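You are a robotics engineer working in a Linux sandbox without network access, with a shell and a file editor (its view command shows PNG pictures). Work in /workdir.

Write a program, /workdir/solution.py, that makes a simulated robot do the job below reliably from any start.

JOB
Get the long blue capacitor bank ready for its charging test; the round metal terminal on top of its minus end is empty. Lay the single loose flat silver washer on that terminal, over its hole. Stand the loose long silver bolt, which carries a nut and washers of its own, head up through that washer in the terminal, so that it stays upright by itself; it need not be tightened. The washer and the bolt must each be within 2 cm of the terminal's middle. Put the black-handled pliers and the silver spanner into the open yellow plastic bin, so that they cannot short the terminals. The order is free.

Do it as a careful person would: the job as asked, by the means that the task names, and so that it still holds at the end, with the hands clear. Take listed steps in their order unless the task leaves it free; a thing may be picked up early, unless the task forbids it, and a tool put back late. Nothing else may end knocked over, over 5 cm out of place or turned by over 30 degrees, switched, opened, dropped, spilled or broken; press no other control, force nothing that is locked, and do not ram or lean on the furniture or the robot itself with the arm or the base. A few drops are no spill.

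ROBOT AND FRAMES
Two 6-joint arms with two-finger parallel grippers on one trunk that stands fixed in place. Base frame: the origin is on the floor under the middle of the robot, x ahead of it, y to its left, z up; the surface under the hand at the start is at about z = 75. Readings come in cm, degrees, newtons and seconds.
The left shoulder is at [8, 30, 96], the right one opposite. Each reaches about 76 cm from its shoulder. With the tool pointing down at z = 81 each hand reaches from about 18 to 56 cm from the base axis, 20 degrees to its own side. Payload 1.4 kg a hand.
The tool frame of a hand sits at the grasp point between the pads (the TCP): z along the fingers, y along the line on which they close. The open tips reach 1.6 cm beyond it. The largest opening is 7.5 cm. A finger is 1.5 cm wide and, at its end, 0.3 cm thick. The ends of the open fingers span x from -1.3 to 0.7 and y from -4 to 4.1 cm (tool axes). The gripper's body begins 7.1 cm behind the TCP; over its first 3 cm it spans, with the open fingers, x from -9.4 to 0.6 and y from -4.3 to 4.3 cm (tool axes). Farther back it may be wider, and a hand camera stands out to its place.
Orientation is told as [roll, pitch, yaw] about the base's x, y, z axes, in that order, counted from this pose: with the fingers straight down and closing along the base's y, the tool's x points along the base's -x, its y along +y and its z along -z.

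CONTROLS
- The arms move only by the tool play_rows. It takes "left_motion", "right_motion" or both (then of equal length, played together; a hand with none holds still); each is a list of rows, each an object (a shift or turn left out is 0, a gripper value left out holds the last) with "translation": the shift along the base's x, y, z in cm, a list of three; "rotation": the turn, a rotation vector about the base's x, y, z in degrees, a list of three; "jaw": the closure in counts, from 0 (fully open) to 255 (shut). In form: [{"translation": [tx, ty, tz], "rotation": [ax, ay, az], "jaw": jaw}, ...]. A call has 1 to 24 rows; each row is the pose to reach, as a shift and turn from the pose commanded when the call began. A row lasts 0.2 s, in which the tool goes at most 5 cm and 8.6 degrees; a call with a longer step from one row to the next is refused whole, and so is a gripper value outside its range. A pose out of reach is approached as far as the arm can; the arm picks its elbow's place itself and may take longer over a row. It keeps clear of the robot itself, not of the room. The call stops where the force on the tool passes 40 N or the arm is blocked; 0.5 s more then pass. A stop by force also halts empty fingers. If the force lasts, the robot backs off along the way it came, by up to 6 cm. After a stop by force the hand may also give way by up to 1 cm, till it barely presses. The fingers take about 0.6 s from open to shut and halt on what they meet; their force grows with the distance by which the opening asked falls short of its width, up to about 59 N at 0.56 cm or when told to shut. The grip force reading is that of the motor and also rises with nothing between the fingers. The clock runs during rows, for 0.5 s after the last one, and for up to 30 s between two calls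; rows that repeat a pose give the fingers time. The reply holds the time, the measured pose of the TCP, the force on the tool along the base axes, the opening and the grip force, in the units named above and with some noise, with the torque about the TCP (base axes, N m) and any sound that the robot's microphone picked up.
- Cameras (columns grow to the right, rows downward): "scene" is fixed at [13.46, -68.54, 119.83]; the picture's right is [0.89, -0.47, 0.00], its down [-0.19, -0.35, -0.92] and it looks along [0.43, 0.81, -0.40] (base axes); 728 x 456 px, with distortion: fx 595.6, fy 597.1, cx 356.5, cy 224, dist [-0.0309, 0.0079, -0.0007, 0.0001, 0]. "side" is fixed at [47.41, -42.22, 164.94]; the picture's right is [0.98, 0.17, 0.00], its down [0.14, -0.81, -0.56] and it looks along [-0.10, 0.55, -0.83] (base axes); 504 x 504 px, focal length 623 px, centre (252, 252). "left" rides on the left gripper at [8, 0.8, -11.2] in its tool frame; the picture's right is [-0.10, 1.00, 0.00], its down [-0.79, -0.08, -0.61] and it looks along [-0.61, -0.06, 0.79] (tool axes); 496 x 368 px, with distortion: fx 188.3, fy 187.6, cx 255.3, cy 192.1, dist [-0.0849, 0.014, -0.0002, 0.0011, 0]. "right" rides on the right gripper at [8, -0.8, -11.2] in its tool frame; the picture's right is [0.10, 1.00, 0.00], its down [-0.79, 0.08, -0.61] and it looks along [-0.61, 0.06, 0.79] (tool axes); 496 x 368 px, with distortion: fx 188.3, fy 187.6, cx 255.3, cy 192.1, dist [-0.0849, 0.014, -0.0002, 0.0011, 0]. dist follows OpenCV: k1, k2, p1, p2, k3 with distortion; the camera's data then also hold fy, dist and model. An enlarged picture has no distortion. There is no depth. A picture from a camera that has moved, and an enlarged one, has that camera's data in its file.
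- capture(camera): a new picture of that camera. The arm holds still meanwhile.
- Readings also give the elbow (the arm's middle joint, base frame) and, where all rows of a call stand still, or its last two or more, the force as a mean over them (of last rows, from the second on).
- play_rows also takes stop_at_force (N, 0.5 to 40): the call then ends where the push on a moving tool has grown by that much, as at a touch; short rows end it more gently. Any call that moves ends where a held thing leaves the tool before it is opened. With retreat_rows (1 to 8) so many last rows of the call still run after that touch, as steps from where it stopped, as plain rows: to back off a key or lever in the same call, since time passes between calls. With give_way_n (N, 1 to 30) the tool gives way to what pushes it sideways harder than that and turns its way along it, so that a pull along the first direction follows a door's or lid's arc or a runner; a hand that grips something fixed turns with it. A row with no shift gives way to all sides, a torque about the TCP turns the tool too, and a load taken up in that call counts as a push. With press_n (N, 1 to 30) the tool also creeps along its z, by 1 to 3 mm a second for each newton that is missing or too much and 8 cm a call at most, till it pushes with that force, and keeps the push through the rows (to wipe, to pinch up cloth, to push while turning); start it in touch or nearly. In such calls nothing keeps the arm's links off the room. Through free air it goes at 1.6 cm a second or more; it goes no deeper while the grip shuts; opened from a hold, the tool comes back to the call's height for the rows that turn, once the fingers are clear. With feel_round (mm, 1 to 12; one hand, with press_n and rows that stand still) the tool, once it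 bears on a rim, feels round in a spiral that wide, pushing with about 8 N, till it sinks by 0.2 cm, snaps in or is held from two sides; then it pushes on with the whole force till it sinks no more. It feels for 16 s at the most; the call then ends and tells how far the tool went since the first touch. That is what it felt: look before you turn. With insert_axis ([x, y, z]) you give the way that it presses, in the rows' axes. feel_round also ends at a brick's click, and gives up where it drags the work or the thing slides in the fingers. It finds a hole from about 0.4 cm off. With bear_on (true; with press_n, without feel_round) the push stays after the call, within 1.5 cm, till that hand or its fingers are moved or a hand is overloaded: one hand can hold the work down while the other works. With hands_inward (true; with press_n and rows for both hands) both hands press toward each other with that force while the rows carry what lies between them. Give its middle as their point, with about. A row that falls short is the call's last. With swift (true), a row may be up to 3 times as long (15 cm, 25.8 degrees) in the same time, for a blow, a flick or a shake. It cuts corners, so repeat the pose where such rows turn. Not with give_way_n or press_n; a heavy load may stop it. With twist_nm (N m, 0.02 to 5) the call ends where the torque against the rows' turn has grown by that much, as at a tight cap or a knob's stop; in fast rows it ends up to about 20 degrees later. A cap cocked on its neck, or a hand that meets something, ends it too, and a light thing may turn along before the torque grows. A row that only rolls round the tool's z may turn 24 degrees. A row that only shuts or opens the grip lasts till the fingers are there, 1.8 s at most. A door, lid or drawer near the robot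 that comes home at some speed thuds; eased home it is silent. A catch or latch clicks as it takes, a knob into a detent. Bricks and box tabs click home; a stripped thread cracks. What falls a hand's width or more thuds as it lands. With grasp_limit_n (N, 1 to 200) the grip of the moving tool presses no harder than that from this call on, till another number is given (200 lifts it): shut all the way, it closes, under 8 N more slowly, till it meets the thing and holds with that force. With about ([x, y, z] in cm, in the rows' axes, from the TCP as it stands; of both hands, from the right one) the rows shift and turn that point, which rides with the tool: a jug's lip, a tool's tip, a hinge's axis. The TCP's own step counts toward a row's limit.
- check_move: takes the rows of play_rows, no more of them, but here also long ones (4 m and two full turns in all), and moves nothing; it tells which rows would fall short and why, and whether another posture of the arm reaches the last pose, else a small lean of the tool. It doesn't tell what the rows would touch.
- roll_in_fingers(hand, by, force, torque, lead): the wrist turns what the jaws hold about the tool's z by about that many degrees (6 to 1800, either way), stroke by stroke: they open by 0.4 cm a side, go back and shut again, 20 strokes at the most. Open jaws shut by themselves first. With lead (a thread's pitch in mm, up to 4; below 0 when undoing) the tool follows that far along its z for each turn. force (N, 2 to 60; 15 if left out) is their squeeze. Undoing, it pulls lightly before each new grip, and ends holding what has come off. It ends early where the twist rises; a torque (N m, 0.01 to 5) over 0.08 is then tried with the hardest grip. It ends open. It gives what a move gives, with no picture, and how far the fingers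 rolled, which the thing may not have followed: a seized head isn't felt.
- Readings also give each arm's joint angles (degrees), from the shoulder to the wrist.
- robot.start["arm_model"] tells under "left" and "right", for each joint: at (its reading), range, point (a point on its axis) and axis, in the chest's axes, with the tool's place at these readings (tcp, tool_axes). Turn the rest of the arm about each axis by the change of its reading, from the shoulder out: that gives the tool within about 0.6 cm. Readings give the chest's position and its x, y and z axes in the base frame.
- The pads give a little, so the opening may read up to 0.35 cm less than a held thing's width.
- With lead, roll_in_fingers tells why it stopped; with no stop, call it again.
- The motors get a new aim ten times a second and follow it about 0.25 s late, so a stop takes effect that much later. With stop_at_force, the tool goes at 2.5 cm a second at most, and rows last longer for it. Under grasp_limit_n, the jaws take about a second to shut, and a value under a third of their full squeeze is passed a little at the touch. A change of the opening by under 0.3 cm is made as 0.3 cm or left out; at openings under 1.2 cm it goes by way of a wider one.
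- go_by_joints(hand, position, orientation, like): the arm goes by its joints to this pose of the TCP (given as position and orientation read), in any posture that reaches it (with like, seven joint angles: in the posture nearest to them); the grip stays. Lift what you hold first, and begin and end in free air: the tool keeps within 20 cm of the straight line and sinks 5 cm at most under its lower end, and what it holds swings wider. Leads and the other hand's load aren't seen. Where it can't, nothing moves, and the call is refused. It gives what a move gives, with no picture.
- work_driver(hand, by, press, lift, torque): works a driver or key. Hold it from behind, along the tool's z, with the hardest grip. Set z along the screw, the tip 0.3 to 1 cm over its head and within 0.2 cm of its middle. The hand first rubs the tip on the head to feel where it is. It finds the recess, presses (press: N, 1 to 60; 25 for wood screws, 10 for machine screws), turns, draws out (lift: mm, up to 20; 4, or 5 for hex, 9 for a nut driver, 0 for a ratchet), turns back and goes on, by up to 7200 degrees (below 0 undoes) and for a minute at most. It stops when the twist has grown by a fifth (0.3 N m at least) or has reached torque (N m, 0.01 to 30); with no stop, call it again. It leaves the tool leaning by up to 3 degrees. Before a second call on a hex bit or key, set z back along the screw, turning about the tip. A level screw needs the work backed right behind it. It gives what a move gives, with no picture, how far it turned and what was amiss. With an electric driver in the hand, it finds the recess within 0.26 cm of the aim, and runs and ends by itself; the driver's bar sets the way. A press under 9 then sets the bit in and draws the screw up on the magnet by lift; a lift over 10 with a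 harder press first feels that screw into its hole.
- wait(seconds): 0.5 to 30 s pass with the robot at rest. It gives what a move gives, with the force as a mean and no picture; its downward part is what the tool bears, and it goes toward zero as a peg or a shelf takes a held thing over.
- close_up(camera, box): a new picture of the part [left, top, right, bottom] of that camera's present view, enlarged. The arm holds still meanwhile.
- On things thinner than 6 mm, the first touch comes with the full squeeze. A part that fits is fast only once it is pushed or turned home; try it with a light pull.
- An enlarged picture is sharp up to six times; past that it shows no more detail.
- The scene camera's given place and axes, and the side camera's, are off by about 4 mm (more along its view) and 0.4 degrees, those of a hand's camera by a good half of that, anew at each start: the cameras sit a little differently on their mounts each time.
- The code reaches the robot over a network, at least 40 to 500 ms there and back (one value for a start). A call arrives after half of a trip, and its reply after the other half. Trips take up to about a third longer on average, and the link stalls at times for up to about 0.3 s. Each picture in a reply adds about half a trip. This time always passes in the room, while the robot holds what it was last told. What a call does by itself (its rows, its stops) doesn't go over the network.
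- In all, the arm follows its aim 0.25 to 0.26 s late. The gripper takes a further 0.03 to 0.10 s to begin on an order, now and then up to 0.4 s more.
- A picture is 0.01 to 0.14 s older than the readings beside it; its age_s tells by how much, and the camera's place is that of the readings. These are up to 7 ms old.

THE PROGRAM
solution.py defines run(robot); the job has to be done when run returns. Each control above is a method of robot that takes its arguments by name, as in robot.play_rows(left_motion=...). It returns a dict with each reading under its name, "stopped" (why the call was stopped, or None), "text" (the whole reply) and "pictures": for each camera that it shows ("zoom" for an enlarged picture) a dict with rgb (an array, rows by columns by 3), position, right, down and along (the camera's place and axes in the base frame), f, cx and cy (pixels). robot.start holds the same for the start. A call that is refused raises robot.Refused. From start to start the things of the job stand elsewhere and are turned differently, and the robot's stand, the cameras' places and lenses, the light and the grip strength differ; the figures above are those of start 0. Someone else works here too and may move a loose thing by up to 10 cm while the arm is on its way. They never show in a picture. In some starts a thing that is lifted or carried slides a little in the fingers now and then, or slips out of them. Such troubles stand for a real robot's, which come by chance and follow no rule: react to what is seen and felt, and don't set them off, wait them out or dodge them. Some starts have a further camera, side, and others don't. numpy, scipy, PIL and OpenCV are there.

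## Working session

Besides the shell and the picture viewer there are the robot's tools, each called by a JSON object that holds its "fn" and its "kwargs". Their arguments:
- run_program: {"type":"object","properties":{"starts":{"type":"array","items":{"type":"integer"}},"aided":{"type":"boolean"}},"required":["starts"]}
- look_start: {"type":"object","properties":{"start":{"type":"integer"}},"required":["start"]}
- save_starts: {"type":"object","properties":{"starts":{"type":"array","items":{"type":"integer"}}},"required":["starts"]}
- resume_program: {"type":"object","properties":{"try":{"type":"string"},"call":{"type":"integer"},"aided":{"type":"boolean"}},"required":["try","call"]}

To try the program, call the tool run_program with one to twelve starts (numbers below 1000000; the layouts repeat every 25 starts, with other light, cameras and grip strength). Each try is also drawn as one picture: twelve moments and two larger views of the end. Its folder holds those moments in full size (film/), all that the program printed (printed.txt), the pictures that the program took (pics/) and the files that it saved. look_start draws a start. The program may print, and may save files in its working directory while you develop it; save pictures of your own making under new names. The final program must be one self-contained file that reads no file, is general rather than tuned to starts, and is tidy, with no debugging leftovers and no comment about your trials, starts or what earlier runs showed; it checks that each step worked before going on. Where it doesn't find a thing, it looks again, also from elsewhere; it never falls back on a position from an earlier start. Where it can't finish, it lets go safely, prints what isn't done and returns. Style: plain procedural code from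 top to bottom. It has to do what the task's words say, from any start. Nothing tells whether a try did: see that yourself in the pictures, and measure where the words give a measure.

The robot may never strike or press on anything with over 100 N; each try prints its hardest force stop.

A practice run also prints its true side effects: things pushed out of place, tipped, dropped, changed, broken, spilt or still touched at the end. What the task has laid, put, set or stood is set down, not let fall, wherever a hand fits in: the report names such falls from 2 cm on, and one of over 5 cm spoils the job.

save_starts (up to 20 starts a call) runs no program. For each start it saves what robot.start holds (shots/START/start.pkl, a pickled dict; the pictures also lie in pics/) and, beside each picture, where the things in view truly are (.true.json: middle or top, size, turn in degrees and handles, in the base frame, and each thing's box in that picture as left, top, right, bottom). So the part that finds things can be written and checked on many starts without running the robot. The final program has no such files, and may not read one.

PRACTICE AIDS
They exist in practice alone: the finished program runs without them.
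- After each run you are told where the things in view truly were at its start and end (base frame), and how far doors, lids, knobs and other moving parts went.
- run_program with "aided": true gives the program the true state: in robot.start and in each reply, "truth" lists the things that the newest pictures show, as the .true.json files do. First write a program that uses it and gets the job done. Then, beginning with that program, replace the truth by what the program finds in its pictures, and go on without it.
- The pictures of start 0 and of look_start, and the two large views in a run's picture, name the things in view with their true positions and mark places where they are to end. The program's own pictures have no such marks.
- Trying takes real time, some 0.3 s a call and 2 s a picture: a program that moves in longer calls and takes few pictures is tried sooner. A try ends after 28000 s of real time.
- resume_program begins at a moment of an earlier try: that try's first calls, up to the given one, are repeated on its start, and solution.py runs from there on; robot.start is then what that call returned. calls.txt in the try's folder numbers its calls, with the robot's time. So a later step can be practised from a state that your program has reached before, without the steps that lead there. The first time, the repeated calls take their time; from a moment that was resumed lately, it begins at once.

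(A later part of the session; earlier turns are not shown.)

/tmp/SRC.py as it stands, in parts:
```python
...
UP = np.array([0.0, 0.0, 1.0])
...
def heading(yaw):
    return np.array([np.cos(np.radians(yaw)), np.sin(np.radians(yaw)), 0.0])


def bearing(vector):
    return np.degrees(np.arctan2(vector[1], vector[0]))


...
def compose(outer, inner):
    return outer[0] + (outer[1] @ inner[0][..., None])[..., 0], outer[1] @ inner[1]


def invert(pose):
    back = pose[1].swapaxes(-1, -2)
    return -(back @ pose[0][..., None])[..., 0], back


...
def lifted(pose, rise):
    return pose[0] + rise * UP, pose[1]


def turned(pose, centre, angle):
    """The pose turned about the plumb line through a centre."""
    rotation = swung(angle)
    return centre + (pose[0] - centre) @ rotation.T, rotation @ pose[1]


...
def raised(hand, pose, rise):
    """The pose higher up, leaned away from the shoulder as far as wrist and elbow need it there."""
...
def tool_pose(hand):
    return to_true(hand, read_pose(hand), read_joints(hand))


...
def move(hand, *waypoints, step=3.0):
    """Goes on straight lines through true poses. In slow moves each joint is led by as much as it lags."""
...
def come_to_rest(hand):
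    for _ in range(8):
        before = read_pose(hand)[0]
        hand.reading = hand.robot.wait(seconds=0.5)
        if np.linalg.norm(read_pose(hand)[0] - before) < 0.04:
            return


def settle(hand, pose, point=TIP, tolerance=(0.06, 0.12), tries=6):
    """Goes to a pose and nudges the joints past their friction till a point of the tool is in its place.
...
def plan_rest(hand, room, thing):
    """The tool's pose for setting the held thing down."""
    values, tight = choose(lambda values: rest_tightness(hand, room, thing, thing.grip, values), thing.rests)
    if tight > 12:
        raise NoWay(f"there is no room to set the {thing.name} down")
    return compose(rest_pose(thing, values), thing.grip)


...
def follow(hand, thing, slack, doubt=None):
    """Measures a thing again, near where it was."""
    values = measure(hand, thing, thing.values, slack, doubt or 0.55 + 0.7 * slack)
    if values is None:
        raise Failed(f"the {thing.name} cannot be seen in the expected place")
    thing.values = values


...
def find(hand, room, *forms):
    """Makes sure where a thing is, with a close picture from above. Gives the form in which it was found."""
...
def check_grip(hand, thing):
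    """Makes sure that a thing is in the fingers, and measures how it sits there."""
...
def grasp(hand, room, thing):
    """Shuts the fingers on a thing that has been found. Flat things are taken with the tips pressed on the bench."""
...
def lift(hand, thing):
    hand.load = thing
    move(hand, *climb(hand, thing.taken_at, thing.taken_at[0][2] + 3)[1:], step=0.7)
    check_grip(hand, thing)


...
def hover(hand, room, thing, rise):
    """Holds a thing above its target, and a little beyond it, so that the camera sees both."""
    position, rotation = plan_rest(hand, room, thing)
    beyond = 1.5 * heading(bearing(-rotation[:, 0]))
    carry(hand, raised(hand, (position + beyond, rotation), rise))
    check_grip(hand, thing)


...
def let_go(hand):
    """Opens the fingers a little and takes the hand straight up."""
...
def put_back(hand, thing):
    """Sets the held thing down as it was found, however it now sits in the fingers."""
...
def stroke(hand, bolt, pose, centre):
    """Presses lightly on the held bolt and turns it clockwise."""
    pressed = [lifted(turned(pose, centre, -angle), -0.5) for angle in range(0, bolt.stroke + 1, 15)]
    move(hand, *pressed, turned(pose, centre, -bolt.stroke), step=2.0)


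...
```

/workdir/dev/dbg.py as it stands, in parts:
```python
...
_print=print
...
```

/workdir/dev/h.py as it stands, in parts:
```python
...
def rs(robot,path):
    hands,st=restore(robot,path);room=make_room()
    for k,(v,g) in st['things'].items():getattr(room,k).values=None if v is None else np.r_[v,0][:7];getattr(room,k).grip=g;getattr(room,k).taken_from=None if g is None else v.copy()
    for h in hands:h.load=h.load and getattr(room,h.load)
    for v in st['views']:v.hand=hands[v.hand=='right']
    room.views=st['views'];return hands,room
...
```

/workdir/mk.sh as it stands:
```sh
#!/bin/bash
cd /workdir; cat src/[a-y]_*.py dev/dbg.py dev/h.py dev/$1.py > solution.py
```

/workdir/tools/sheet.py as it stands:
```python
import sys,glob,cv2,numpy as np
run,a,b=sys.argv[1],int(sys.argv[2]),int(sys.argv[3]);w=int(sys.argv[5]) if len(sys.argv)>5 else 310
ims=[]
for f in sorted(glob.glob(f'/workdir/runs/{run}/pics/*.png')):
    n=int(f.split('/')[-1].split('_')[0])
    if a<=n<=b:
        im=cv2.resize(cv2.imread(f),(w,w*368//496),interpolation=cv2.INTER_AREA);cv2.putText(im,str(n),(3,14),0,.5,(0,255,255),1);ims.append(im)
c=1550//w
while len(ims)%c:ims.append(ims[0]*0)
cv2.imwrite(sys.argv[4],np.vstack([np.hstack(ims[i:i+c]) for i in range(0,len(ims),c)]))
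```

{"fn": "resume_program", "kwargs": {"try": "037_start24", "call": 181, "aided": true}}

```text
start 24: the program ran to its end; ended at 897 s after 532 calls; force stops 0; side effects: none; picture: runs/052_start24/film.png
truly, at the start (base frame, cm): washer middle [48.0, 5.0, 75.1], turned -90.0 degrees; supercapacitor bank middle [38.5, 29.9, 82.1], turned -82.0 degrees; minus terminal bolt middle [29.0, 20.0, 78.4], turned -90.0 degrees; pliers middle [33.8, 5.1, 75.6], turned 81.0 degrees; parts bin middle [48.3, -15.0, 81.2], turned -88.0 degrees; spanner middle [31.9, -17.4, 75.4], turned 99.0 degrees; marker pen middle [42.0, -39.0, 75.9], turned 7.0 degrees; minus terminal nut middle [29.0, 20.0, 76.5], turned to 90.0 degrees (shut 0.0, open 12470.0); plus terminal washer middle [36.3, 45.6, 89.4], slid to -0.0 (shut 0.0, open 2.7); plus spring washer middle [36.3, 45.6, 89.6], slid to 0.03 (shut 0.0, open 2.8); plus terminal nut middle [36.3, 45.6, 90.0], turned to 90.0 degrees (shut 0.0, open 7862.0); minus terminal washer middle [29.0, 20.0, 75.8], slid to -0.02 (shut 0.0, open 4.3); plus terminal bolt middle [36.3, 45.6, 91.1], turned -82.0 degrees; glass fuse middle [52.0, -28.5, 75.3], turned -65.0 degrees; pen middle [40.0, -46.0, 75.5], turned -6.0 degrees; ceramic fuse middle [56.0, -29.7, 75.3], turned -105.0 degrees
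truly, at the end (base frame, cm): washer middle [48.0, 5.0, 75.1], turned -90.0 degrees; supercapacitor bank middle [38.1, 29.9, 82.1], turned -83.0 degrees; minus terminal bolt middle [29.4, 19.9, 78.4], turned -91.0 degrees; pliers middle [48.1, -15.1, 76.5], turned 5.0 degrees; parts bin middle [48.3, -15.0, 81.2], turned -88.0 degrees; spanner middle [48.2, -17.6, 75.8], turned -2.0 degrees; minus terminal nut middle [29.4, 19.9, 76.5], turned to 90.0 degrees (shut 0.0, open 12470.0); minus spring washer middle [29.4, 19.9, 76.1], slid to 0.03 (shut 0.0, open 4.4); minus terminal washer middle [29.4, 19.9, 75.8], slid to -0.02 (shut 0.0, open 4.3); plus terminal bolt middle [36.3, 45.7, 91.1], turned -83.0 degrees; plus terminal nut middle [36.3, 45.7, 90.0], turned to 90.0 degrees (shut 0.0, open 7862.0); plus spring washer middle [36.3, 45.7, 89.6], slid to 0.03 (shut 0.0, open 2.8); plus terminal washer middle [36.3, 45.7, 89.4], slid to -0.0 (shut 0.0, open 2.7); marker pen middle [42.0, -39.0, 75.9], turned 7.0 degrees; pen middle [40.0, -46.0, 75.5], turned -6.0 degrees; adapter minus wire middle [48.0, 31.6, 75.2]
truly, parts that move: minus terminal nut turns from 0 (shut) to 12470 (open) degrees: 90 at the start, 90 to 90 on the way, 90 at the end; plus terminal washer slides from 0 (shut) to 27 (open) mm: -0 at the start, -0 to -0 on the way, -0 at the end; plus spring washer slides from 0 (shut) to 28 (open) mm: 0.3 at the start, 0.3 to 0.3 on the way, 0.3 at the end; plus terminal nut turns from 0 (shut) to 7862 (open) degrees: 90 at the start, 90 to 90 on the way, 90 at the end; minus terminal washer slides from 0 (shut) to 43 (open) mm: -0.2 at the start, -0.2 to -0.2 on the way, -0.2 at the end; pliers handle turns from 0 (shut) to 34 (open) degrees: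 5 at the start, -0 to 5 on the way, 0.1 at the end; black alligator clip lever turns from 0 (shut) to 38 (open) degrees: -0 at the start, -0 to -0 on the way, -0 at the end; multimeter range dial turns from 0 (shut) to 180 (open) degrees: 54 at the start, 54 to 54 on the way, 54 at the end
wn [-0.11  0.07 -0.18] seen [ 0.03 -0.04 -0.15] touch slid [ 0.13 -0.05]
t 487 in [0.64 6.59] air slid [ 0.05 -0.06] above [-0.09  0.04  0.68] down [-0.09  0.11 -0.19] seen [ 0.01 -0.   -0.15] touch slid [ 0.09 -0.06]
t 510 in [0.75 6.58] air slid [-0.01 -0.02] above [-0.01  0.09  0.66] down [-0.17  0.05 -0.21] seen [ 0.01 -0.01 -0.11] touch slid [ 0.16 -0.12]
t 533 in [0.81 6.58] air slid [ 0.01 -0.07] above [-0.06  0.08  0.6 ] down [-0.13  0.1  -0.16] seen [ 0.    0.02 -0.09] touch slid [ 0.12 -0.09]
t 555 in [0.91 6.52] air slid [0.03 0.  ] above [-0.04  0.12  0.72] down [-0.11  0.1  -0.2 ] seen [ 0.01  0.07 -0.09] touch slid [ 0.1  -0.12]
t 578 in [0.94 6.53] air slid [-0.01 -0.08] above [0.01 0.12 0.75] down [-0.14  0.09 -0.11] seen [ 0.01  0.03 -0.07] touch slid [ 0.14 -0.07]
t 602 in [0.99 6.52] air slid [ 0.05 -0.06] above [0.09 0.02 0.7 ] down [-0.03  0.07 -0.05] seen [-0.    0.06  0.02] touch slid [ 0.01 -0.07]
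t 626 in [1.03 6.5 ] air slid [-0.01 -0.03] above [-0.02  0.12  0.64] down [-0.07  0.1  -0.06] seen [-0.05 -0.01  0.03] touch slid [ 0.01 -0.12]
t 649 in [0.96 6.47] air slid [ 0.04 -0.01] above [0.19 0.19 0.66] down [-0.1   0.17 -0.15] seen [ 0.03  0.07 -0.13] touch slid [ 0.13 -0.05]
t 672 in [1.01 6.47] air slid [-0.   -0.03] above [0.   0.16 0.61] down [-0.13  0.08 -0.09] seen [ 0.01  0.03 -0.03] touch slid [ 0.13 -0.09]
t 696 in [1.09 6.47] air slid [ 0.03 -0.09] above [0.27 0.07 0.67] down [-0.06  0.04 -0.07] seen [ 0.04 -0.   -0.06] touch slid [ 0.1  -0.03]
t 720 in [1.17 6.44] air slid [ 0.07 -0.13] above [0.13 0.06 0.72] down [-0.04  0.06 -0.06] seen [ 0.02  0.04 -0.06] touch slid [ 0.06 -0.01]
t 744 in [1.26 6.43] air slid [ 0.01 -0.05] above [0.13 0.1  0.61] down [-0.08  0.13 -0.13] seen [ 0.04  0.06 -0.08] touch slid [ 0.12 -0.09]
t 769 in [1.26 6.41] air slid [ 0.03 -0.09] above [0.24 0.11 0.71] down [-0.06  0.12 -0.08] seen [ 0.06  0.09 -0.08] touch slid [ 0.11 -0.03]
t 794 in [1.37 6.37] air slid [-0.01 -0.06] above [0.14 0.1  0.68] down [-0.07  0.11 -0.06] seen [ 0.04  0.04 -0.02] touch slid [ 0.1  -0.08]
t 818 in [1.4  6.34] air slid [ 0.02 -0.06] above [0.08 0.11 0.72] down [-0.03  0.12 -0.07] seen [ 0.13  0.02 -0.  ] touch slid [ 0.14 -0.13]
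t 841 in [1.46 6.3 ] air slid [ 0.05 -0.03] above [0.21 0.12 0.7 ] down [ 0.02  0.12 -0.13] seen [ 0.09  0.04 -0.05] touch slid [ 0.05 -0.1 ]
t 866 in [1.51 6.25] air slid [ 0.01 -0.05] above [0.15 0.05 0.7 ] down [-0.05  0.12 -0.09] seen [ 0.09  0.07 -0.04] touch slid [ 0.12 -0.1 ]
```

```bash
cd /workdir && head -8 runs/052_start24/printed.txt; python tools/sheet.py 051_start106 311 334 /tmp/a.png 387
```

```text
t 328 in [0.95 6.49] air slid [-0.01 -0.02] above [0.02 0.03 0.54] down [-0.1  -0.05 -0.1 ] seen [ 0.02 -0.1  -0.03] touch slid [ 0.11 -0.09]
t 348 in [0.98 6.5 ] air slid [-0.04 -0.06] above [-0.    0.    0.77] down [-0.16 -0.03 -0.13] seen [-0.01 -0.08 -0.15] touch slid [0.15 0.  ]
t 371 in [1.06 6.47] air slid [ 0.01 -0.04] above [0.   0.04 0.71] down [-0.13 -0.06 -0.1 ] seen [ 0.02 -0.1  -0.06] touch slid [ 0.14 -0.07]
t 395 in [1.14 6.46] air slid [ 0.03 -0.07] above [-0.08 -0.01  0.85] down [-0.1  -0.07 -0.06] seen [ 0.02 -0.07 -0.04] touch slid [ 0.12 -0.03]
t 418 in [1.21 6.45] air slid [ 0.03 -0.04] above [0.04 0.07 0.76] down [ 0.12  0.05 -0.14] seen [-0.54 -0.37 -0.14] touch slid [-0.64  0.13]
t 442 in [0.58 6.6 ] air slid [ 0.06 -0.06] above [ 0.11 -0.02  0.65] down [ 0.    0.02 -0.04] seen [0.02 0.16 0.01] touch slid [ 0.01 -0.05]
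t 464 in [0.6  6.61] air slid [ 0.01 -0.09] above [-0.02  0.02  0.78] down [-0.11  0.07 -0.18] seen [ 0.03 -0.04 -0.15] touch slid [ 0.13 -0.05]
t 487 in [0.64 6.59] air slid [ 0.05 -0.06] above [-0.09  0.04  0.68] down [-0.09  0.11 -0.19] seen [ 0.01 -0.   -0.15] touch slid [ 0.09 -0.06]
```

View /tmp/a.png

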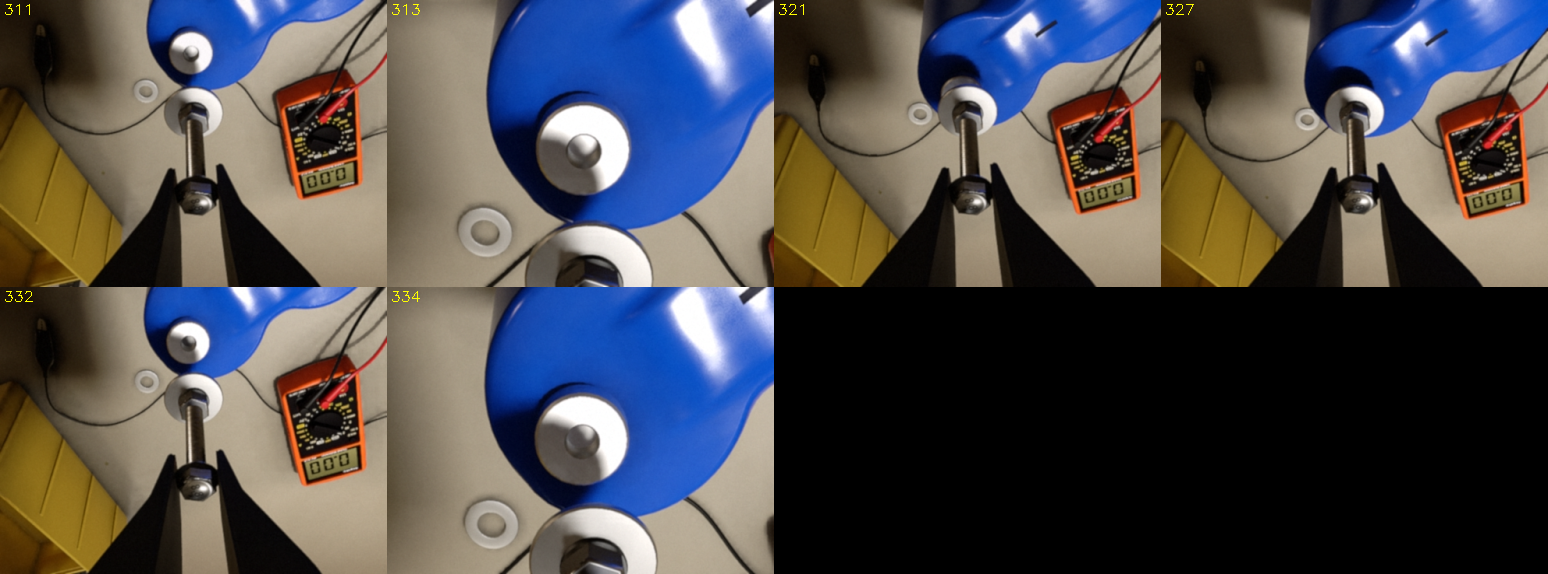

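```bash
cd /workdir && cat > dev/s3.py <<'EOF'
RES=eval(open('/workdir/dev/res.txt').read())
def go(robot):
    CAP[0]=5000
    hands,room=rs(robot,RES['ck']);hand=hands[0];bolt=room.bolt;rng=np.random.default_rng(RES.get('seed',0))
    find(hand,room,bolt);grasp(hand,room,bolt);lift(hand,bolt)
    for k in range(RES['n']):
        if not 0.55<invert(bolt.grip)[0][0]<1.7 or abs(invert(bolt.grip)[0][1])>0.3:
            put_back(hand,bolt);let_go(hand);find(hand,room,bolt);grasp(hand,room,bolt);lift(hand,bolt)
        hover(hand,room,bolt,2.4);follow(hand,room.terminal,0.4);g0=invert(bolt.grip)[0]
        pose=plan_rest(hand,room,bolt);r=pose[1];F=np.c_[heading(bearing(r[:,0])),heading(bearing(r[:,1])),UP];T=room.terminal.values[:3]
        tipnow=lambda g:(compose(tool_pose(hand),(g,np.eye(3)))[0]-T)@F
        off=F[:,:2]@rng.uniform(-1,1,2)*RES.get('scatter',0);pose=(pose[0]+off,pose[1])
        settle(hand,lifted(pose,0.7),g0,tries=4);come_to_rest(hand);a=tipnow(g0)
        mode=RES['modes'][k%len(RES['modes'])]
        if mode=='A':
            move(hand,lifted(pose,-0.1),step=0.2);come_to_rest(hand);robot.wait(seconds=2)
        else:move(hand,lifted(pose,RES.get('stop',0.15)),step=0.2)
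        b=tipnow(g0);here=tool_pose(hand) if mode=='A' else pose
        stroke(hand,bolt,here,T+off);before=tool_pose(hand)
        move(hand,raised(hand,before,1.8),step=1.1);rise=tool_pose(hand)[0][2]-before[0][2]
        if rise<0.5:
            move(hand,before,step=1.1)
            move(hand,*(lifted(turned(here,T+off,x),0.2) for x in range(-45,31,15)),step=2.0)
            before=tool_pose(hand);move(hand,raised(hand,before,1.8),step=1.1)
            if tool_pose(hand)[0][2]-before[0][2]<0.5:
                _print('stuck');move(hand,before,step=1.1);move(hand,*(lifted(turned(before,T,x),0.4) for x in range(15,46,15)),step=2.0);move(hand,raised(hand,tool_pose(hand),1.8),step=1.1)
        check_grip(hand,bolt)
        _print(mode,'caught' if rise<0.5 else 'NO    ','in',g0,'above',a,'down',b,'slid',(invert(bolt.grip)[0]-g0))
    put_back(hand,bolt);let_go(hand)
EOF
echo "dict(ck='/workdir/runs/037_start24/pliers.pkl',n=40,modes='BBA',scatter=0.15)" > dev/res.txt; ./mk.sh s3
```

```text
(no output)
```

{"fn": "resume_program", "kwargs": {"try": "037_start24", "call": 181, "aided": true}}

```text
start 24: the program ran to its end; ended at 2298 s after 1442 calls; force stops 0; side effects: none; picture: runs/053_start24/film.png
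truly, at the start (base frame, cm): washer middle [48.0, 5.0, 75.1], turned -90.0 degrees; supercapacitor bank middle [38.5, 29.9, 82.1], turned -82.0 degrees; minus terminal bolt middle [29.0, 20.0, 78.4], turned -90.0 degrees; pliers middle [33.8, 5.1, 75.6], turned 81.0 degrees; parts bin middle [48.3, -15.0, 81.2], turned -88.0 degrees; spanner middle [31.9, -17.4, 75.4], turned 99.0 degrees; marker pen middle [42.0, -39.0, 75.9], turned 7.0 degrees; minus terminal nut middle [29.0, 20.0, 76.5], turned to 90.0 degrees (shut 0.0, open 12470.0); plus terminal washer middle [36.3, 45.6, 89.4], slid to -0.0 (shut 0.0, open 2.7); plus spring washer middle [36.3, 45.6, 89.6], slid to 0.03 (shut 0.0, open 2.8); plus terminal nut middle [36.3, 45.6, 90.0], turned to 90.0 degrees (shut 0.0, open 7862.0); minus terminal washer middle [29.0, 20.0, 75.8], slid to -0.02 (shut 0.0, open 4.3); plus terminal bolt middle [36.3, 45.6, 91.1], turned -82.0 degrees; glass fuse middle [52.0, -28.5, 75.3], turned -65.0 degrees; pen middle [40.0, -46.0, 75.5], turned -6.0 degrees; ceramic fuse middle [56.0, -29.7, 75.3], turned -105.0 degrees
truly, at the end (base frame, cm): washer middle [48.0, 5.0, 75.1], turned -90.0 degrees; supercapacitor bank middle [38.4, 29.7, 82.1], turned -83.0 degrees; minus terminal bolt middle [29.7, 18.7, 78.4], turned -91.0 degrees; pliers middle [48.1, -15.1, 76.5], turned 5.0 degrees; parts bin middle [48.3, -15.0, 81.2], turned -88.0 degrees; spanner middle [48.2, -17.6, 75.8], turned -2.0 degrees; minus terminal nut middle [29.7, 18.7, 76.5], turned to 90.0 degrees (shut 0.0, open 12470.0); minus spring washer middle [29.7, 18.7, 76.1], slid to 0.03 (shut 0.0, open 4.4); minus terminal washer middle [29.7, 18.7, 75.8], slid to -0.02 (shut 0.0, open 4.3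); plus terminal bolt middle [36.6, 45.5, 91.1], turned -83.0 degrees; plus terminal nut middle [36.6, 45.5, 90.0], turned to 90.0 degrees (shut 0.0, open 7862.0); plus terminal washer middle [36.6, 45.5, 89.4], slid to -0.0 (shut 0.0, open 2.7); marker pen middle [42.0, -39.0, 75.9], turned 7.0 degrees; pen middle [40.0, -46.0, 75.5], turned -6.0 degrees; black alligator clip middle [40.9, -0.7, 75.6], turned 138.0 degrees; black alligator clip lever middle [40.2, -1.0, 75.6], turned to -0.0 degrees (shut 0.0, open 38.0)
truly, parts that move: minus terminal nut turns from 0 (shut) to 12470 (open) degrees: 90 at the start, 90 to 90 on the way, 90 at the end; plus terminal washer slides from 0 (shut) to 27 (open) mm: -0 at the start, -0 to -0 on the way, -0 at the end; plus spring washer slides from 0 (shut) to 28 (open) mm: 0.3 at the start, 0.3 to 0.3 on the way, 0.3 at the end; plus terminal nut turns from 0 (shut) to 7862 (open) degrees: 90 at the start, 90 to 90 on the way, 90 at the end; minus terminal washer slides from 0 (shut) to 43 (open) mm: -0.2 at the start, -0.2 to -0.2 on the way, -0.2 at the end; minus spring washer slides from 0 (shut) to 44 (open) mm: 0.3 at the start, 0.3 to 0.3 on the way, 0.3 at the end; black alligator clip lever turns from 0 (shut) to 38 (open) degrees: -0 at the start, -0 to -0 on the way, -0 at the end; multimeter range dial turns from 0 (shut) to 180 (open) degrees: 54 at the start, 54 to 54 on the way, 54 at the end
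  0.49] down [-0.17  0.06  0.03] slid [ 0.02 -0.07  0.07]
A caught in [1.   0.11 6.57] above [-0.18 -0.11  0.84] down [-0.16 -0.07 -0.12] slid [ 0.02 -0.08  0.03]
B caught in [1.07 0.01 6.55] above [0.14 0.2  0.47] down [-0.09  0.14  0.02] slid [-0.01 -0.05  0.05]
B caught in [ 1.15 -0.08  6.56] above [0.26 0.03 0.48] down [ 0.04  0.01 -0.09] slid [-0.02 -0.11  0.03]
A caught in [ 1.23 -0.2   6.52] above [ 0.08 -0.    0.53] down [-0.16  0.07 -0.17] slid [ 0.01 -0.14  0.1 ]
B caught in [1.05 0.02 6.59] above [ 0.03 -0.08  0.45] down [-0.06 -0.02 -0.12] slid [-0.04 -0.06  0.04]
B caught in [ 1.08 -0.03  6.57] above [-0.05  0.18  0.48] down [-0.09  0.13 -0.04] slid [-0.02 -0.06  0.11]
A caught in [ 1.13 -0.16  6.6 ] above [0.04 0.06 0.52] down [-0.17  0.08 -0.16] slid [ 0.01 -0.07  0.08]
B caught in [ 1.2  -0.3   6.57] above [-0.02  0.15  0.56] down [-0.16  0.12 -0.01] slid [ 0.01 -0.03  0.15]
B caught in [0.97 0.1  6.56] above [-0.11 -0.18  0.57] down [ 0.05 -0.24  0.16] slid [ 0.04 -0.07 -0.05]
A caught in [ 1.03 -0.03  6.6 ] above [ 0.12 -0.12  0.51] down [-0.06 -0.11 -0.18] slid [-0.03 -0.09  0.12]
B caught in [ 1.08 -0.16  6.57] above [ 0.   -0.14  0.58] down [-0.08 -0.12  0.03] slid [ 0.   -0.09  0.08]
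B caught in [ 1.17 -0.28  6.58] above [-0.16 -0.01  0.58] down [-0.11  0.08 -0.14] slid [-0.01 -0.07  0.14]
A caught in [0.91 0.17 6.41] above [-0.   -0.15  0.54] down [-0.16 -0.08 -0.18] slid [ 0.06 -0.06 -0.13]
B caught in [0.88 0.08 6.42] above [-0.05 -0.12  0.51] down [-0.14 -0.09  0.02] slid [-0.05 -0.1   0.08]
B NO     in [ 0.89 -0.04  6.41] above [0.05 0.06 0.45] down [-0.33  0.    0.07] slid [ 0.01 -0.07 -0.02]
A caught in [ 0.87 -0.03  6.44] above [-0.06  0.05  0.52] down [-0.17 -0.09 -0.21] slid [ 0.04 -0.04 -0.07]
B caught in [ 0.98 -0.13  6.38] above [-0.13  0.23  0.43] down [-0.14  0.18 -0.13] slid [ 0.01 -0.04  0.1 ]
B caught in [ 1.05 -0.25  6.42] above [ 0.11 -0.09  0.52] down [-0.15 -0.04  0.01] slid [-0.   -0.07  0.1 ]
A caught in [ 1.   -0.02  6.57] above [0.11 0.07 0.44] down [-0.16 -0.03 -0.16] slid [-0.03 -0.05  0.07]
B caught in [ 1.03 -0.08  6.57] above [0.05 0.2  0.44] down [-0.2   0.17  0.2 ] slid [-0.   -0.08  0.06]
B caught in [ 1.12 -0.21  6.57] above [-0.11  0.    0.5 ] down [-0.11 -0.04  0.06] slid [-0.   -0.07  0.07]
A caught in [ 1.18 -0.33  6.56] above [0.02 0.17 0.48] down [-0.18  0.13 -0.21] slid [ 0.03 -0.05  0.06]
B caught in [1.12 0.11 6.73] above [ 0.08 -0.08  0.46] down [ 0.02 -0.07  0.02] slid [-0.12 -0.06 -0.05]
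```

```bash
cd /workdir; cat runs/053_start24/printed.txt | cut -c1-150 | head -50
```

```text
B NO     in [0.89 0.25 6.56] above [ 0.05 -0.07  0.65] down [ 0.14 -0.08  0.02] slid [-1.2  -0.19  0.2 ]
B caught in [0.97 0.11 6.59] above [ 0.11 -0.05  0.58] down [-0.12 -0.1  -0.03] slid [-0.06 -0.05 -0.01]
A caught in [0.98 0.01 6.51] above [0.23 0.21 0.49] down [ 0.13  0.2  -0.15] slid [ 0.   -0.11  0.1 ]
B NO     in [ 1.05 -0.13  6.54] above [0.04 0.1  0.7 ] down [ 0.04  0.06 -0.02] slid [-0.63 -0.23  0.09]
B caught in [0.98 0.07 6.56] above [0.05 0.1  0.62] down [-0.12 -0.01 -0.08] slid [ 0.01 -0.01  0.09]
A caught in [1.06 0.01 6.57] above [ 0.11 -0.1   0.65] down [-0.01 -0.11 -0.15] slid [ 0.05 -0.14  0.11]
B caught in [ 1.18 -0.19  6.59] above [ 0.02 -0.1   0.8 ] down [ 0.04 -0.05  0.23] slid [ 0.05 -0.1   0.01]
B caught in [ 1.34 -0.35  6.53] above [ 0.02 -0.06  0.68] down [ 0.06 -0.03  0.17] slid [ 0.02 -0.1   0.04]
A caught in [0.99 0.07 6.58] above [0.08 0.06 0.51] down [-0.14 -0.09 -0.09] slid [ 0.06 -0.03  0.01]
B caught in [ 1.05 -0.01  6.64] above [-0.16 -0.03  0.69] down [-0.1   0.04  0.08] slid [-0.03 -0.04 -0.02]
B caught in [ 1.05 -0.09  6.6 ] above [-0.14 -0.01  0.5 ] down [-0.15 -0.04 -0.03] slid [ 0.01 -0.13  0.08]
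A caught in [ 1.13 -0.25  6.61] above [0.07 0.06 0.56] down [-0.2   0.04 -0.23] slid [ 0.08 -0.02  0.07]
B caught in [ 1.25 -0.33  6.58] above [0.05 0.02 0.55] down [-0.07  0.04  0.04] slid [ 0.03 -0.06  0.03]
B caught in [1.   0.03 6.47] above [0.15 0.15 0.54] down [0.12 0.12 0.06] slid [-0.02 -0.01  0.14]
A caught in [ 1.11 -0.03  6.5 ] above [0.16 0.06 0.64] down [-0.13  0.01 -0.  ] slid [-0.05 -0.07  0.06]
B caught in [ 1.12 -0.17  6.51] above [0.05 0.   0.48] down [-0.02  0.   -0.03] slid [ 0.01 -0.02  0.03]
B caught in [ 1.21 -0.24  6.5 ] above [-0.09  0.09  0.49] down [-0.17  0.06  0.03] slid [ 0.02 -0.07  0.07]
A caught in [1.   0.11 6.57] above [-0.18 -0.11  0.84] down [-0.16 -0.07 -0.12] slid [ 0.02 -0.08  0.03]
B caught in [1.07 0.01 6.55] above [0.14 0.2  0.47] down [-0.09  0.14  0.02] slid [-0.01 -0.05  0.05]
B caught in [ 1.15 -0.08  6.56] above [0.26 0.03 0.48] down [ 0.04  0.01 -0.09] slid [-0.02 -0.11  0.03]
A caught in [ 1.23 -0.2   6.52] above [ 0.08 -0.    0.53] down [-0.16  0.07 -0.17] slid [ 0.01 -0.14  0.1 ]
B caught in [1.05 0.02 6.59] above [ 0.03 -0.08  0.45] down [-0.06 -0.02 -0.12] slid [-0.04 -0.06  0.04]
B caught in [ 1.08 -0.03  6.57] above [-0.05  0.18  0.48] down [-0.09  0.13 -0.04] slid [-0.02 -0.06  0.11]
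A caught in [ 1.13 -0.16  6.6 ] above [0.04 0.06 0.52] down [-0.17  0.08 -0.16] slid [ 0.01 -0.07  0.08]
B caught in [ 1.2  -0.3   6.57] above [-0.02  0.15  0.56] down [-0.16  0.12 -0.01] slid [ 0.01 -0.03  0.15]
B caught in [0.97 0.1  6.56] above [-0.11 -0.18  0.57] down [ 0.05 -0.24  0.16] slid [ 0.04 -0.07 -0.05]
A caught in [ 1.03 -0.03  6.6 ] above [ 0.12 -0.12  0.51] down [-0.06 -0.11 -0.18] slid [-0.03 -0.09  0.12]
B caught in [ 1.08 -0.16  6.57] above [ 0.   -0.14  0.58] down [-0.08 -0.12  0.03] slid [ 0.   -0.09  0.08]
B caught in [ 1.17 -0.28  6.58] above [-0.16 -0.01  0.58] down [-0.11  0.08 -0.14] slid [-0.01 -0.07  0.14]
A caught in [0.91 0.17 6.41] above [-0.   -0.15  0.54] down [-0.16 -0.08 -0.18] slid [ 0.06 -0.06 -0.13]
B caught in [0.88 0.08 6.42] above [-0.05 -0.12  0.51] down [-0.14 -0.09  0.02] slid [-0.05 -0.1   0.08]
B NO     in [ 0.89 -0.04  6.41] above [0.05 0.06 0.45] down [-0.33  0.    0.07] slid [ 0.01 -0.07 -0.02]
A caught in [ 0.87 -0.03  6.44] above [-0.06  0.05  0.52] down [-0.17 -0.09 -0.21] slid [ 0.04 -0.04 -0.07]
B caught in [ 0.98 -0.13  6.38] above [-0.13  0.23  0.43] down [-0.14  0.18 -0.13] slid [ 0.01 -0.04  0.1 ]
B caught in [ 1.05 -0.25  6.42] above [ 0.11 -0.09  0.52] down [-0.15 -0.04  0.01] slid [-0.   -0.07  0.1 ]
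A caught in [ 1.   -0.02  6.57] above [0.11 0.07 0.44] down [-0.16 -0.03 -0.16] slid [-0.03 -0.05  0.07]
B caught in [ 1.03 -0.08  6.57] above [0.05 0.2  0.44] down [-0.2   0.17  0.2 ] slid [-0.   -0.08  0.06]
B caught in [ 1.12 -0.21  6.57] above [-0.11  0.    0.5 ] down [-0.11 -0.04  0.06] slid [-0.   -0.07  0.07]
A caught in [ 1.18 -0.33  6.56] above [0.02 0.17 0.48] down [-0.18  0.13 -0.21] slid [ 0.03 -0.05  0.06]
B caught in [1.12 0.11 6.73] above [ 0.08 -0.08  0.46] down [ 0.02 -0.07  0.02] slid [-0.12 -0.06 -0.05]
```

```bash
cd /workdir && ls src dev tools && wc -l src/*.py && cat src/j_steps.py
```

```text
dev:
base.py
binfit.py
bolt2.py
cal1.py
cal2.py
dbg.py
e1.py
e10.py
e11.py
e2.py
e3.py
e4.py
e5.py
e6.py
e7.py
e8.py
e9.py
f1.py
f2.py
f3.py
fit.py
fittest.py
g1.py
g2.py
g3.py
h.py
k1.py
k2.py
k3.py
k4.py
k5.py
k6.py
lib.py
mv.py
plantest.py
pnp0.py
pt2.py
reach.py
recal.py
rect.py
refine.py
res.txt
s1.py
s2.py
s3.py
seat.py
sfm.py
sfm_005_start1.pkl
sfm_005_start2.pkl
sfm_005_start3.pkl
v.py

src:
a_head.py
b_arm.py
c_cam.py
d_fit.py
e_things.py
f_find.py
g_plan.py
h_room.py
i_see.py
j_steps.py
z_run.py

tools:
mont.py
p.py
sheet.py
sub.py
v.py
  114 src/a_head.py
  236 src/b_arm.py
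  183 src/c_cam.py
   89 src/d_fit.py
  111 src/e_things.py
   93 src/f_find.py
  139 src/g_plan.py
   77 src/h_room.py
  149 src/i_see.py
  298 src/j_steps.py
   11 src/z_run.py
 1500 total
# ---------------------------------------------------------------- taking and letting go

def check_grip(hand, thing):
    """Makes sure that a thing is in the fingers, and measures how it sits there."""
    come_to_rest(hand)
    if not thing.width[0] < opening(hand) < thing.width[1]:
        raise Slipped(f"the {thing.name} missed the fingers or slipped out")
    tool = tool_pose(hand)
    thing.values = pose_values(compose(tool, invert(thing.grip)), thing.values[6])
    view = look(hand, middle_of(thing, thing.values), 1.2 * thing.radius)
    fits = [fit_outline([view], thing.outline, thing.values, spread(thing, slack * thing.radius, tilt))
            for slack, tilt in ((0.06, 0.04), (0.15, 0.12))]
    values, share = fits[int(fits[1][1] > fits[0][1] + 0.04)]
    if share < 0.65 * thing.clear:
        raise Slipped(f"the {thing.name} shifted in the fingers")
    if thing.outline is fallen_bolt_outline:                # seen end-on, it shows no more than its heading
        values[:5] = thing.values[:5]
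    thing.values, thing.grip = values, compose(invert(values_pose(values)), tool)


def grasp(hand, room, thing):
    """Shuts the fingers on a thing that has been found. Flat things are taken with the tips pressed on the bench."""
    thing.grip, skew = plan_grip(hand, room, thing)
    set_jaw(hand, thing.opening)
    travel(hand, raised(hand, compose(values_pose(thing.values), thing.grip), 5))
    for slack, rise, tries in ((0.4, 1.8, 2), (0.15, 0, 6), (0.1, 0, 6)):
        follow(hand, thing, slack)
        pose = compose(values_pose(thing.values), thing.grip)
        settle(hand, lifted(pose, rise), tries=tries, tolerance=thing.tolerance)
    pressed = thing.flat and thing.values[2] < BENCH + 3
    if thing.flat:
        pose = lifted(pose, -thing.height - thing.grip_height - 0.1)
        move(hand, pose, step=0.15)
    set_jaw(hand, thing.width[1] + 0.2, 5)
    if pressed:
        bear_down(hand, 7)
    set_jaw(hand, 0, 5)
    set_jaw(hand, 0, thing.force)
    thing.taken_at, thing.taken_from = pose, thing.values.copy()
    thing.values[5] += 0.7 * skew
    thing.grip = compose(invert(values_pose(thing.values)), tool_pose(hand))
    check_grip(hand, thing)


def lift(hand, thing):
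    hand.load = thing
    move(hand, *climb(hand, thing.taken_at, thing.taken_at[0][2] + 3)[1:], step=0.7)
    check_grip(hand, thing)


def carry(hand, pose):
    """Takes a load to a pose, no higher than it must go to pass over the bank."""
    travel(hand, pose, BENCH + TERMINAL[2] + 5.5 + hand.load.height + hand.load.grip_height, step=2.5)


def hover(hand, room, thing, rise):
    """Holds a thing above its target, and a little beyond it, so that the camera sees both."""
    position, rotation = plan_rest(hand, room, thing)
    beyond = 1.5 * heading(bearing(-rotation[:, 0]))
    carry(hand, raised(hand, (position + beyond, rotation), rise))
    check_grip(hand, thing)


def set_down(hand, thing, pose, gap, press):
    """Sets the held thing down from a gap above. Gives what was left of the way sideways."""
    left = settle(hand, lifted(pose, gap), invert(thing.grip)[0])
    move(hand, lifted(pose, -press), step=0.2)
    return left * [1, 1, 0]


def let_go(hand):
    """Opens the fingers a little and takes the hand straight up."""
    set_jaw(hand, min(opening(hand) + 1.6, FULL_OPENING))
    hand.load = None
    pose = tool_pose(hand)
    path = climb(hand, pose, max(CRUISE, pose[0][2] + 3))
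    move(hand, *path[1:3], step=1.0)
    move(hand, *path[3:])


def put_back(hand, thing):
    """Sets the held thing down as it was found, however it now sits in the fingers."""
    place = values_pose(thing.taken_from)
    if np.linalg.norm(tool_pose(hand)[0] - thing.taken_at[0]) > 5:
        carry(hand, raised(hand, compose(place, thing.grip), 3))
    for rise in (1.0, 0.0, -0.35):
        with suppress(Slipped):
            check_grip(hand, thing)
        settle(hand, lifted(compose(place, thing.grip), rise), invert(thing.grip)[0], tries=2)
    thing.values = thing.taken_from


def withdraw(hand):
    """After a failure: puts back what the hand still holds, and gets the hand out of the way."""
    thing = hand.load
    if thing and opening(hand) > 0.4:
        with suppress(Failed):
            put_back(hand, thing)
    elif thing:
        below = compose(tool_pose(hand), invert(thing.grip))[0][:2]
        thing.values = np.r_[below, BENCH + thing.height, 0, 0, thing.values[5:]]
    for action in (let_go, park):
        with suppress(Failed):
            action(hand)


# ---------------------------------------------------------------- the steps of the job

def in_bin(room, tool):
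    x, y, z = placed(invert(values_pose(room.bin.values)), [middle_of(tool, tool.values)])[0]
    return abs(x) < 8 and abs(y) < 6.5 and z < 5


def stow(hand, room, tool):
    find(hand, room, tool)
    if in_bin(room, tool):
        return
    grasp(hand, room, tool)
    lift(hand, tool)
    room.clear_spot.values = np.r_[middle_of(tool, tool.taken_from)[:2], BENCH, 0, 0, 0, 0]
    hover(hand, room, tool, 15)
    follow(hand, room.bin, 0.4)
    pose = plan_rest(hand, room, tool)
    path = climb(hand, pose, pose[0][2] + 14)[::-1]
    settle(hand, path[0], tolerance=(0.25, 0.5), tries=2)
    move(hand, *path[1:], lifted(pose, -0.3), step=1.0)
    tool.values = pose_values(compose(tool_pose(hand), invert(tool.grip)), tool.values[6])
    tool.values[2:5] = room.bin.values[2] + room.bin.floor + tool.height, 0, 0
    let_go(hand)
    travel(hand, vantage(hand, room, outline_ends(tool, tool.values)))
    follow(hand, tool, 0.5, 0.6)
    if not in_bin(room, tool):
        raise Failed(f"the {tool.name} is not in the bin")


def off_terminal(room, thing):
    """How far a thing's foot is from the mouth of the terminal's hole: sideways and upward."""
    offset = thing.values[:3] - thing.height * UP - room.terminal.values[:3]
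    return np.hypot(*offset[:2]), offset[2]


def well_between_pads(washer):
    x, _, z = invert(washer.grip)[0] - TIP
    return -0.7 < x < 0.2 and z < -0.02


def lay_washer(hand, room, washer):
    find(hand, room, washer)
    with suppress(Failed):
        if off_terminal(room, washer)[0] < 0.7 and np.linalg.norm(find_hole(hand, room)) < 0.2:
            return
    for _ in range(3):
        grasp(hand, room, washer)
        if well_between_pads(washer):
            break
    lift(hand, washer)
    hover(hand, room, washer, 2.4)
    follow(hand, room.terminal, 0.4)
    pose, above, way, left = plan_rest(hand, room, washer), aimed_pose(hand), 0, 0
    for _ in range(4):
        pose = pose[0] + way - left, pose[1]
        left = set_down(hand, washer, pose, 0.6, 0.3)
        washer.values[:3] = compose(tool_pose(hand), invert(washer.grip))[0]
        way = find_hole(hand, room)
        if np.linalg.norm(way) < 0.1:
            break
    hand.load = None
    set_jaw(hand, washer.opening + 0.6)
    move(hand, lifted(pose, 1.5), above, step=0.7)
    if np.linalg.norm(find_hole(hand, room)) > 0.3:
        raise Failed("the washer is not over the hole")


def stroke(hand, bolt, pose, centre):
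    """Presses lightly on the held bolt and turns it clockwise."""
    pressed = [lifted(turned(pose, centre, -angle), -0.5) for angle in range(0, bolt.stroke + 1, 15)]
    move(hand, *pressed, turned(pose, centre, -bolt.stroke), step=2.0)


def thread_holds(hand, bolt):
    """Turns the held bolt where it stands. A light pull then tells whether its thread has caught."""
    hand.load = None
    stroke(hand, bolt, tool_pose(hand), bolt.values[:3])
    before = tool_pose(hand)
    move(hand, raised(hand, before, 1.8), step=1.1)
    if tool_pose(hand)[0][2] - before[0][2] > 0.5:
        hand.load = bolt
        return False
    move(hand, before, step=1.1)
    check_grip(hand, bolt)
    return True


def start_thread(hand, room, bolt, aside):
    """Sets the held bolt through the washer, with its aim put aside by so much, and tells whether it has caught."""
    hover(hand, room, bolt, 2.4)
    if np.linalg.norm(find_hole(hand, room)) > 0.35:
        raise Failed("the washer has moved off the hole")
    position, rotation = plan_rest(hand, room, bolt)
    set_down(hand, bolt, (position + rotation[:, :2] @ aside, rotation), WASHER_HEIGHT + 0.3, 0.1)
    check_grip(hand, bolt)
    return off_terminal(room, bolt)[0] < 0.45 and np.hypot(*bolt.values[3:5]) < 0.08 and thread_holds(hand, bolt)


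def screw_in(hand, bolt):
    """Turns the bolt on by a turn and a half, stroke by stroke."""
    centre = bolt.values[:3]
    pose = turned(tool_pose(hand), centre, bolt.stroke)
    while bolt.turned < 540:
        set_jaw(hand, bolt.opening)
        move(hand, *(turned(pose, centre, -angle) for angle in range(bolt.stroke - 15, -1, -15)), step=2.0)
        settle(hand, pose, tolerance=(0.12, 0.15), tries=3)
        if set_jaw(hand, 0, 25) < bolt.width[0]:
            raise Failed("the bolt's head is not in the fingers")
        stroke(hand, bolt, pose, centre)
        bolt.turned += bolt.stroke


def take_fallen_bolt(hand, room, fallen):
    """Takes it for the best move that there is room for: to stand it, or else to lay it pointing more nearly ahead."""
    for fallen.grips, fallen.rests in fallen.moves:
        with suppress(NoWay):
            grasp(hand, room, fallen)
            return
    raise NoWay("there is no room to take the fallen bolt")


def raise_bolt(hand, room):
    """Brings the fallen bolt to the spot that the tools have left clear, upright if it can."""
    fallen = room.fallen_bolt
    if room.clear_spot.values is None:
        raise Failed("no clear spot is known for the fallen bolt")
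    take_fallen_bolt(hand, room, fallen)
    lift(hand, fallen)
    pose = plan_rest(hand, room, fallen)
    travel(hand, raised(hand, pose, 3), step=2.5)
    set_down(hand, fallen, pose, 1.2, 0.0)
    place = compose(pose, invert(fallen.grip))
    if place[1][2, 2] > 0.5:
        fallen.values = pose_values(place, 0)
    else:
        fallen.values, room.bolt.values = None, pose_values(compose(place, LYING), 0)
    let_go(hand)


def find_upright(hand, room, bolt):
    """Finds the bolt, and stands it up on the bench if it has fallen over."""
    for _ in range(5):
        if find(hand, room, bolt, room.fallen_bolt) is bolt:
            return
        raise_bolt(hand, room)
    raise Failed("the bolt does not stay upright on the bench")


def stand_bolt(hand, room, bolt):
    find_upright(hand, room, bolt)
    if bolt.taken_from is not None and off_terminal(room, bolt)[0] > 1:
        lay_washer(hand, room, room.washer)
        find(hand, room, bolt)
    grasp(hand, room, bolt)
    if off_terminal(room, bolt)[0] > 1 or not thread_holds(hand, bolt):
        lift(hand, bolt)
        bolt.turned = 0
        asides = [(0, 0), (0, 0), (0.2, 0), (-0.2, 0), (0, 0.2), (0, -0.2)]
        if not any(start_thread(hand, room, bolt, aside) for aside in asides):
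            raise Failed("the bolt's thread does not catch")
    screw_in(hand, bolt)
    let_go(hand)
    follow(hand, bolt, 0.3)
    sideways, upward = off_terminal(room, bolt)
    if sideways > 1.2 or upward > 0.8 or np.hypot(*bolt.values[3:5]) > 0.1:
        raise Failed("the bolt does not stand in the terminal")


def persist(step, thing, hands, room):
    """Tries a step till it has worked, with the hand nearer to the target. If that finds no way, the other tries."""
    handovers = 0
    for _ in range(8):
        try:
            if not room.views:
                map_room(hands, room)
            nearer_first = sorted(hands, key=lambda hand: np.linalg.norm(hand.pivots[0] - thing.target.values[:3]))
            hand = nearer_first[handovers % 2]
            step(hand, room, thing)
            park(hand)
            return True
        except Failed as trouble:
            print(f"Setback with the {thing.name}: {trouble}.")
            for hand in hands:
                withdraw(hand)
            handovers += isinstance(trouble, NoWay)
            if handovers == 4:
                break
            if not isinstance(trouble, Slipped):
                room.views = []
    return False
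```

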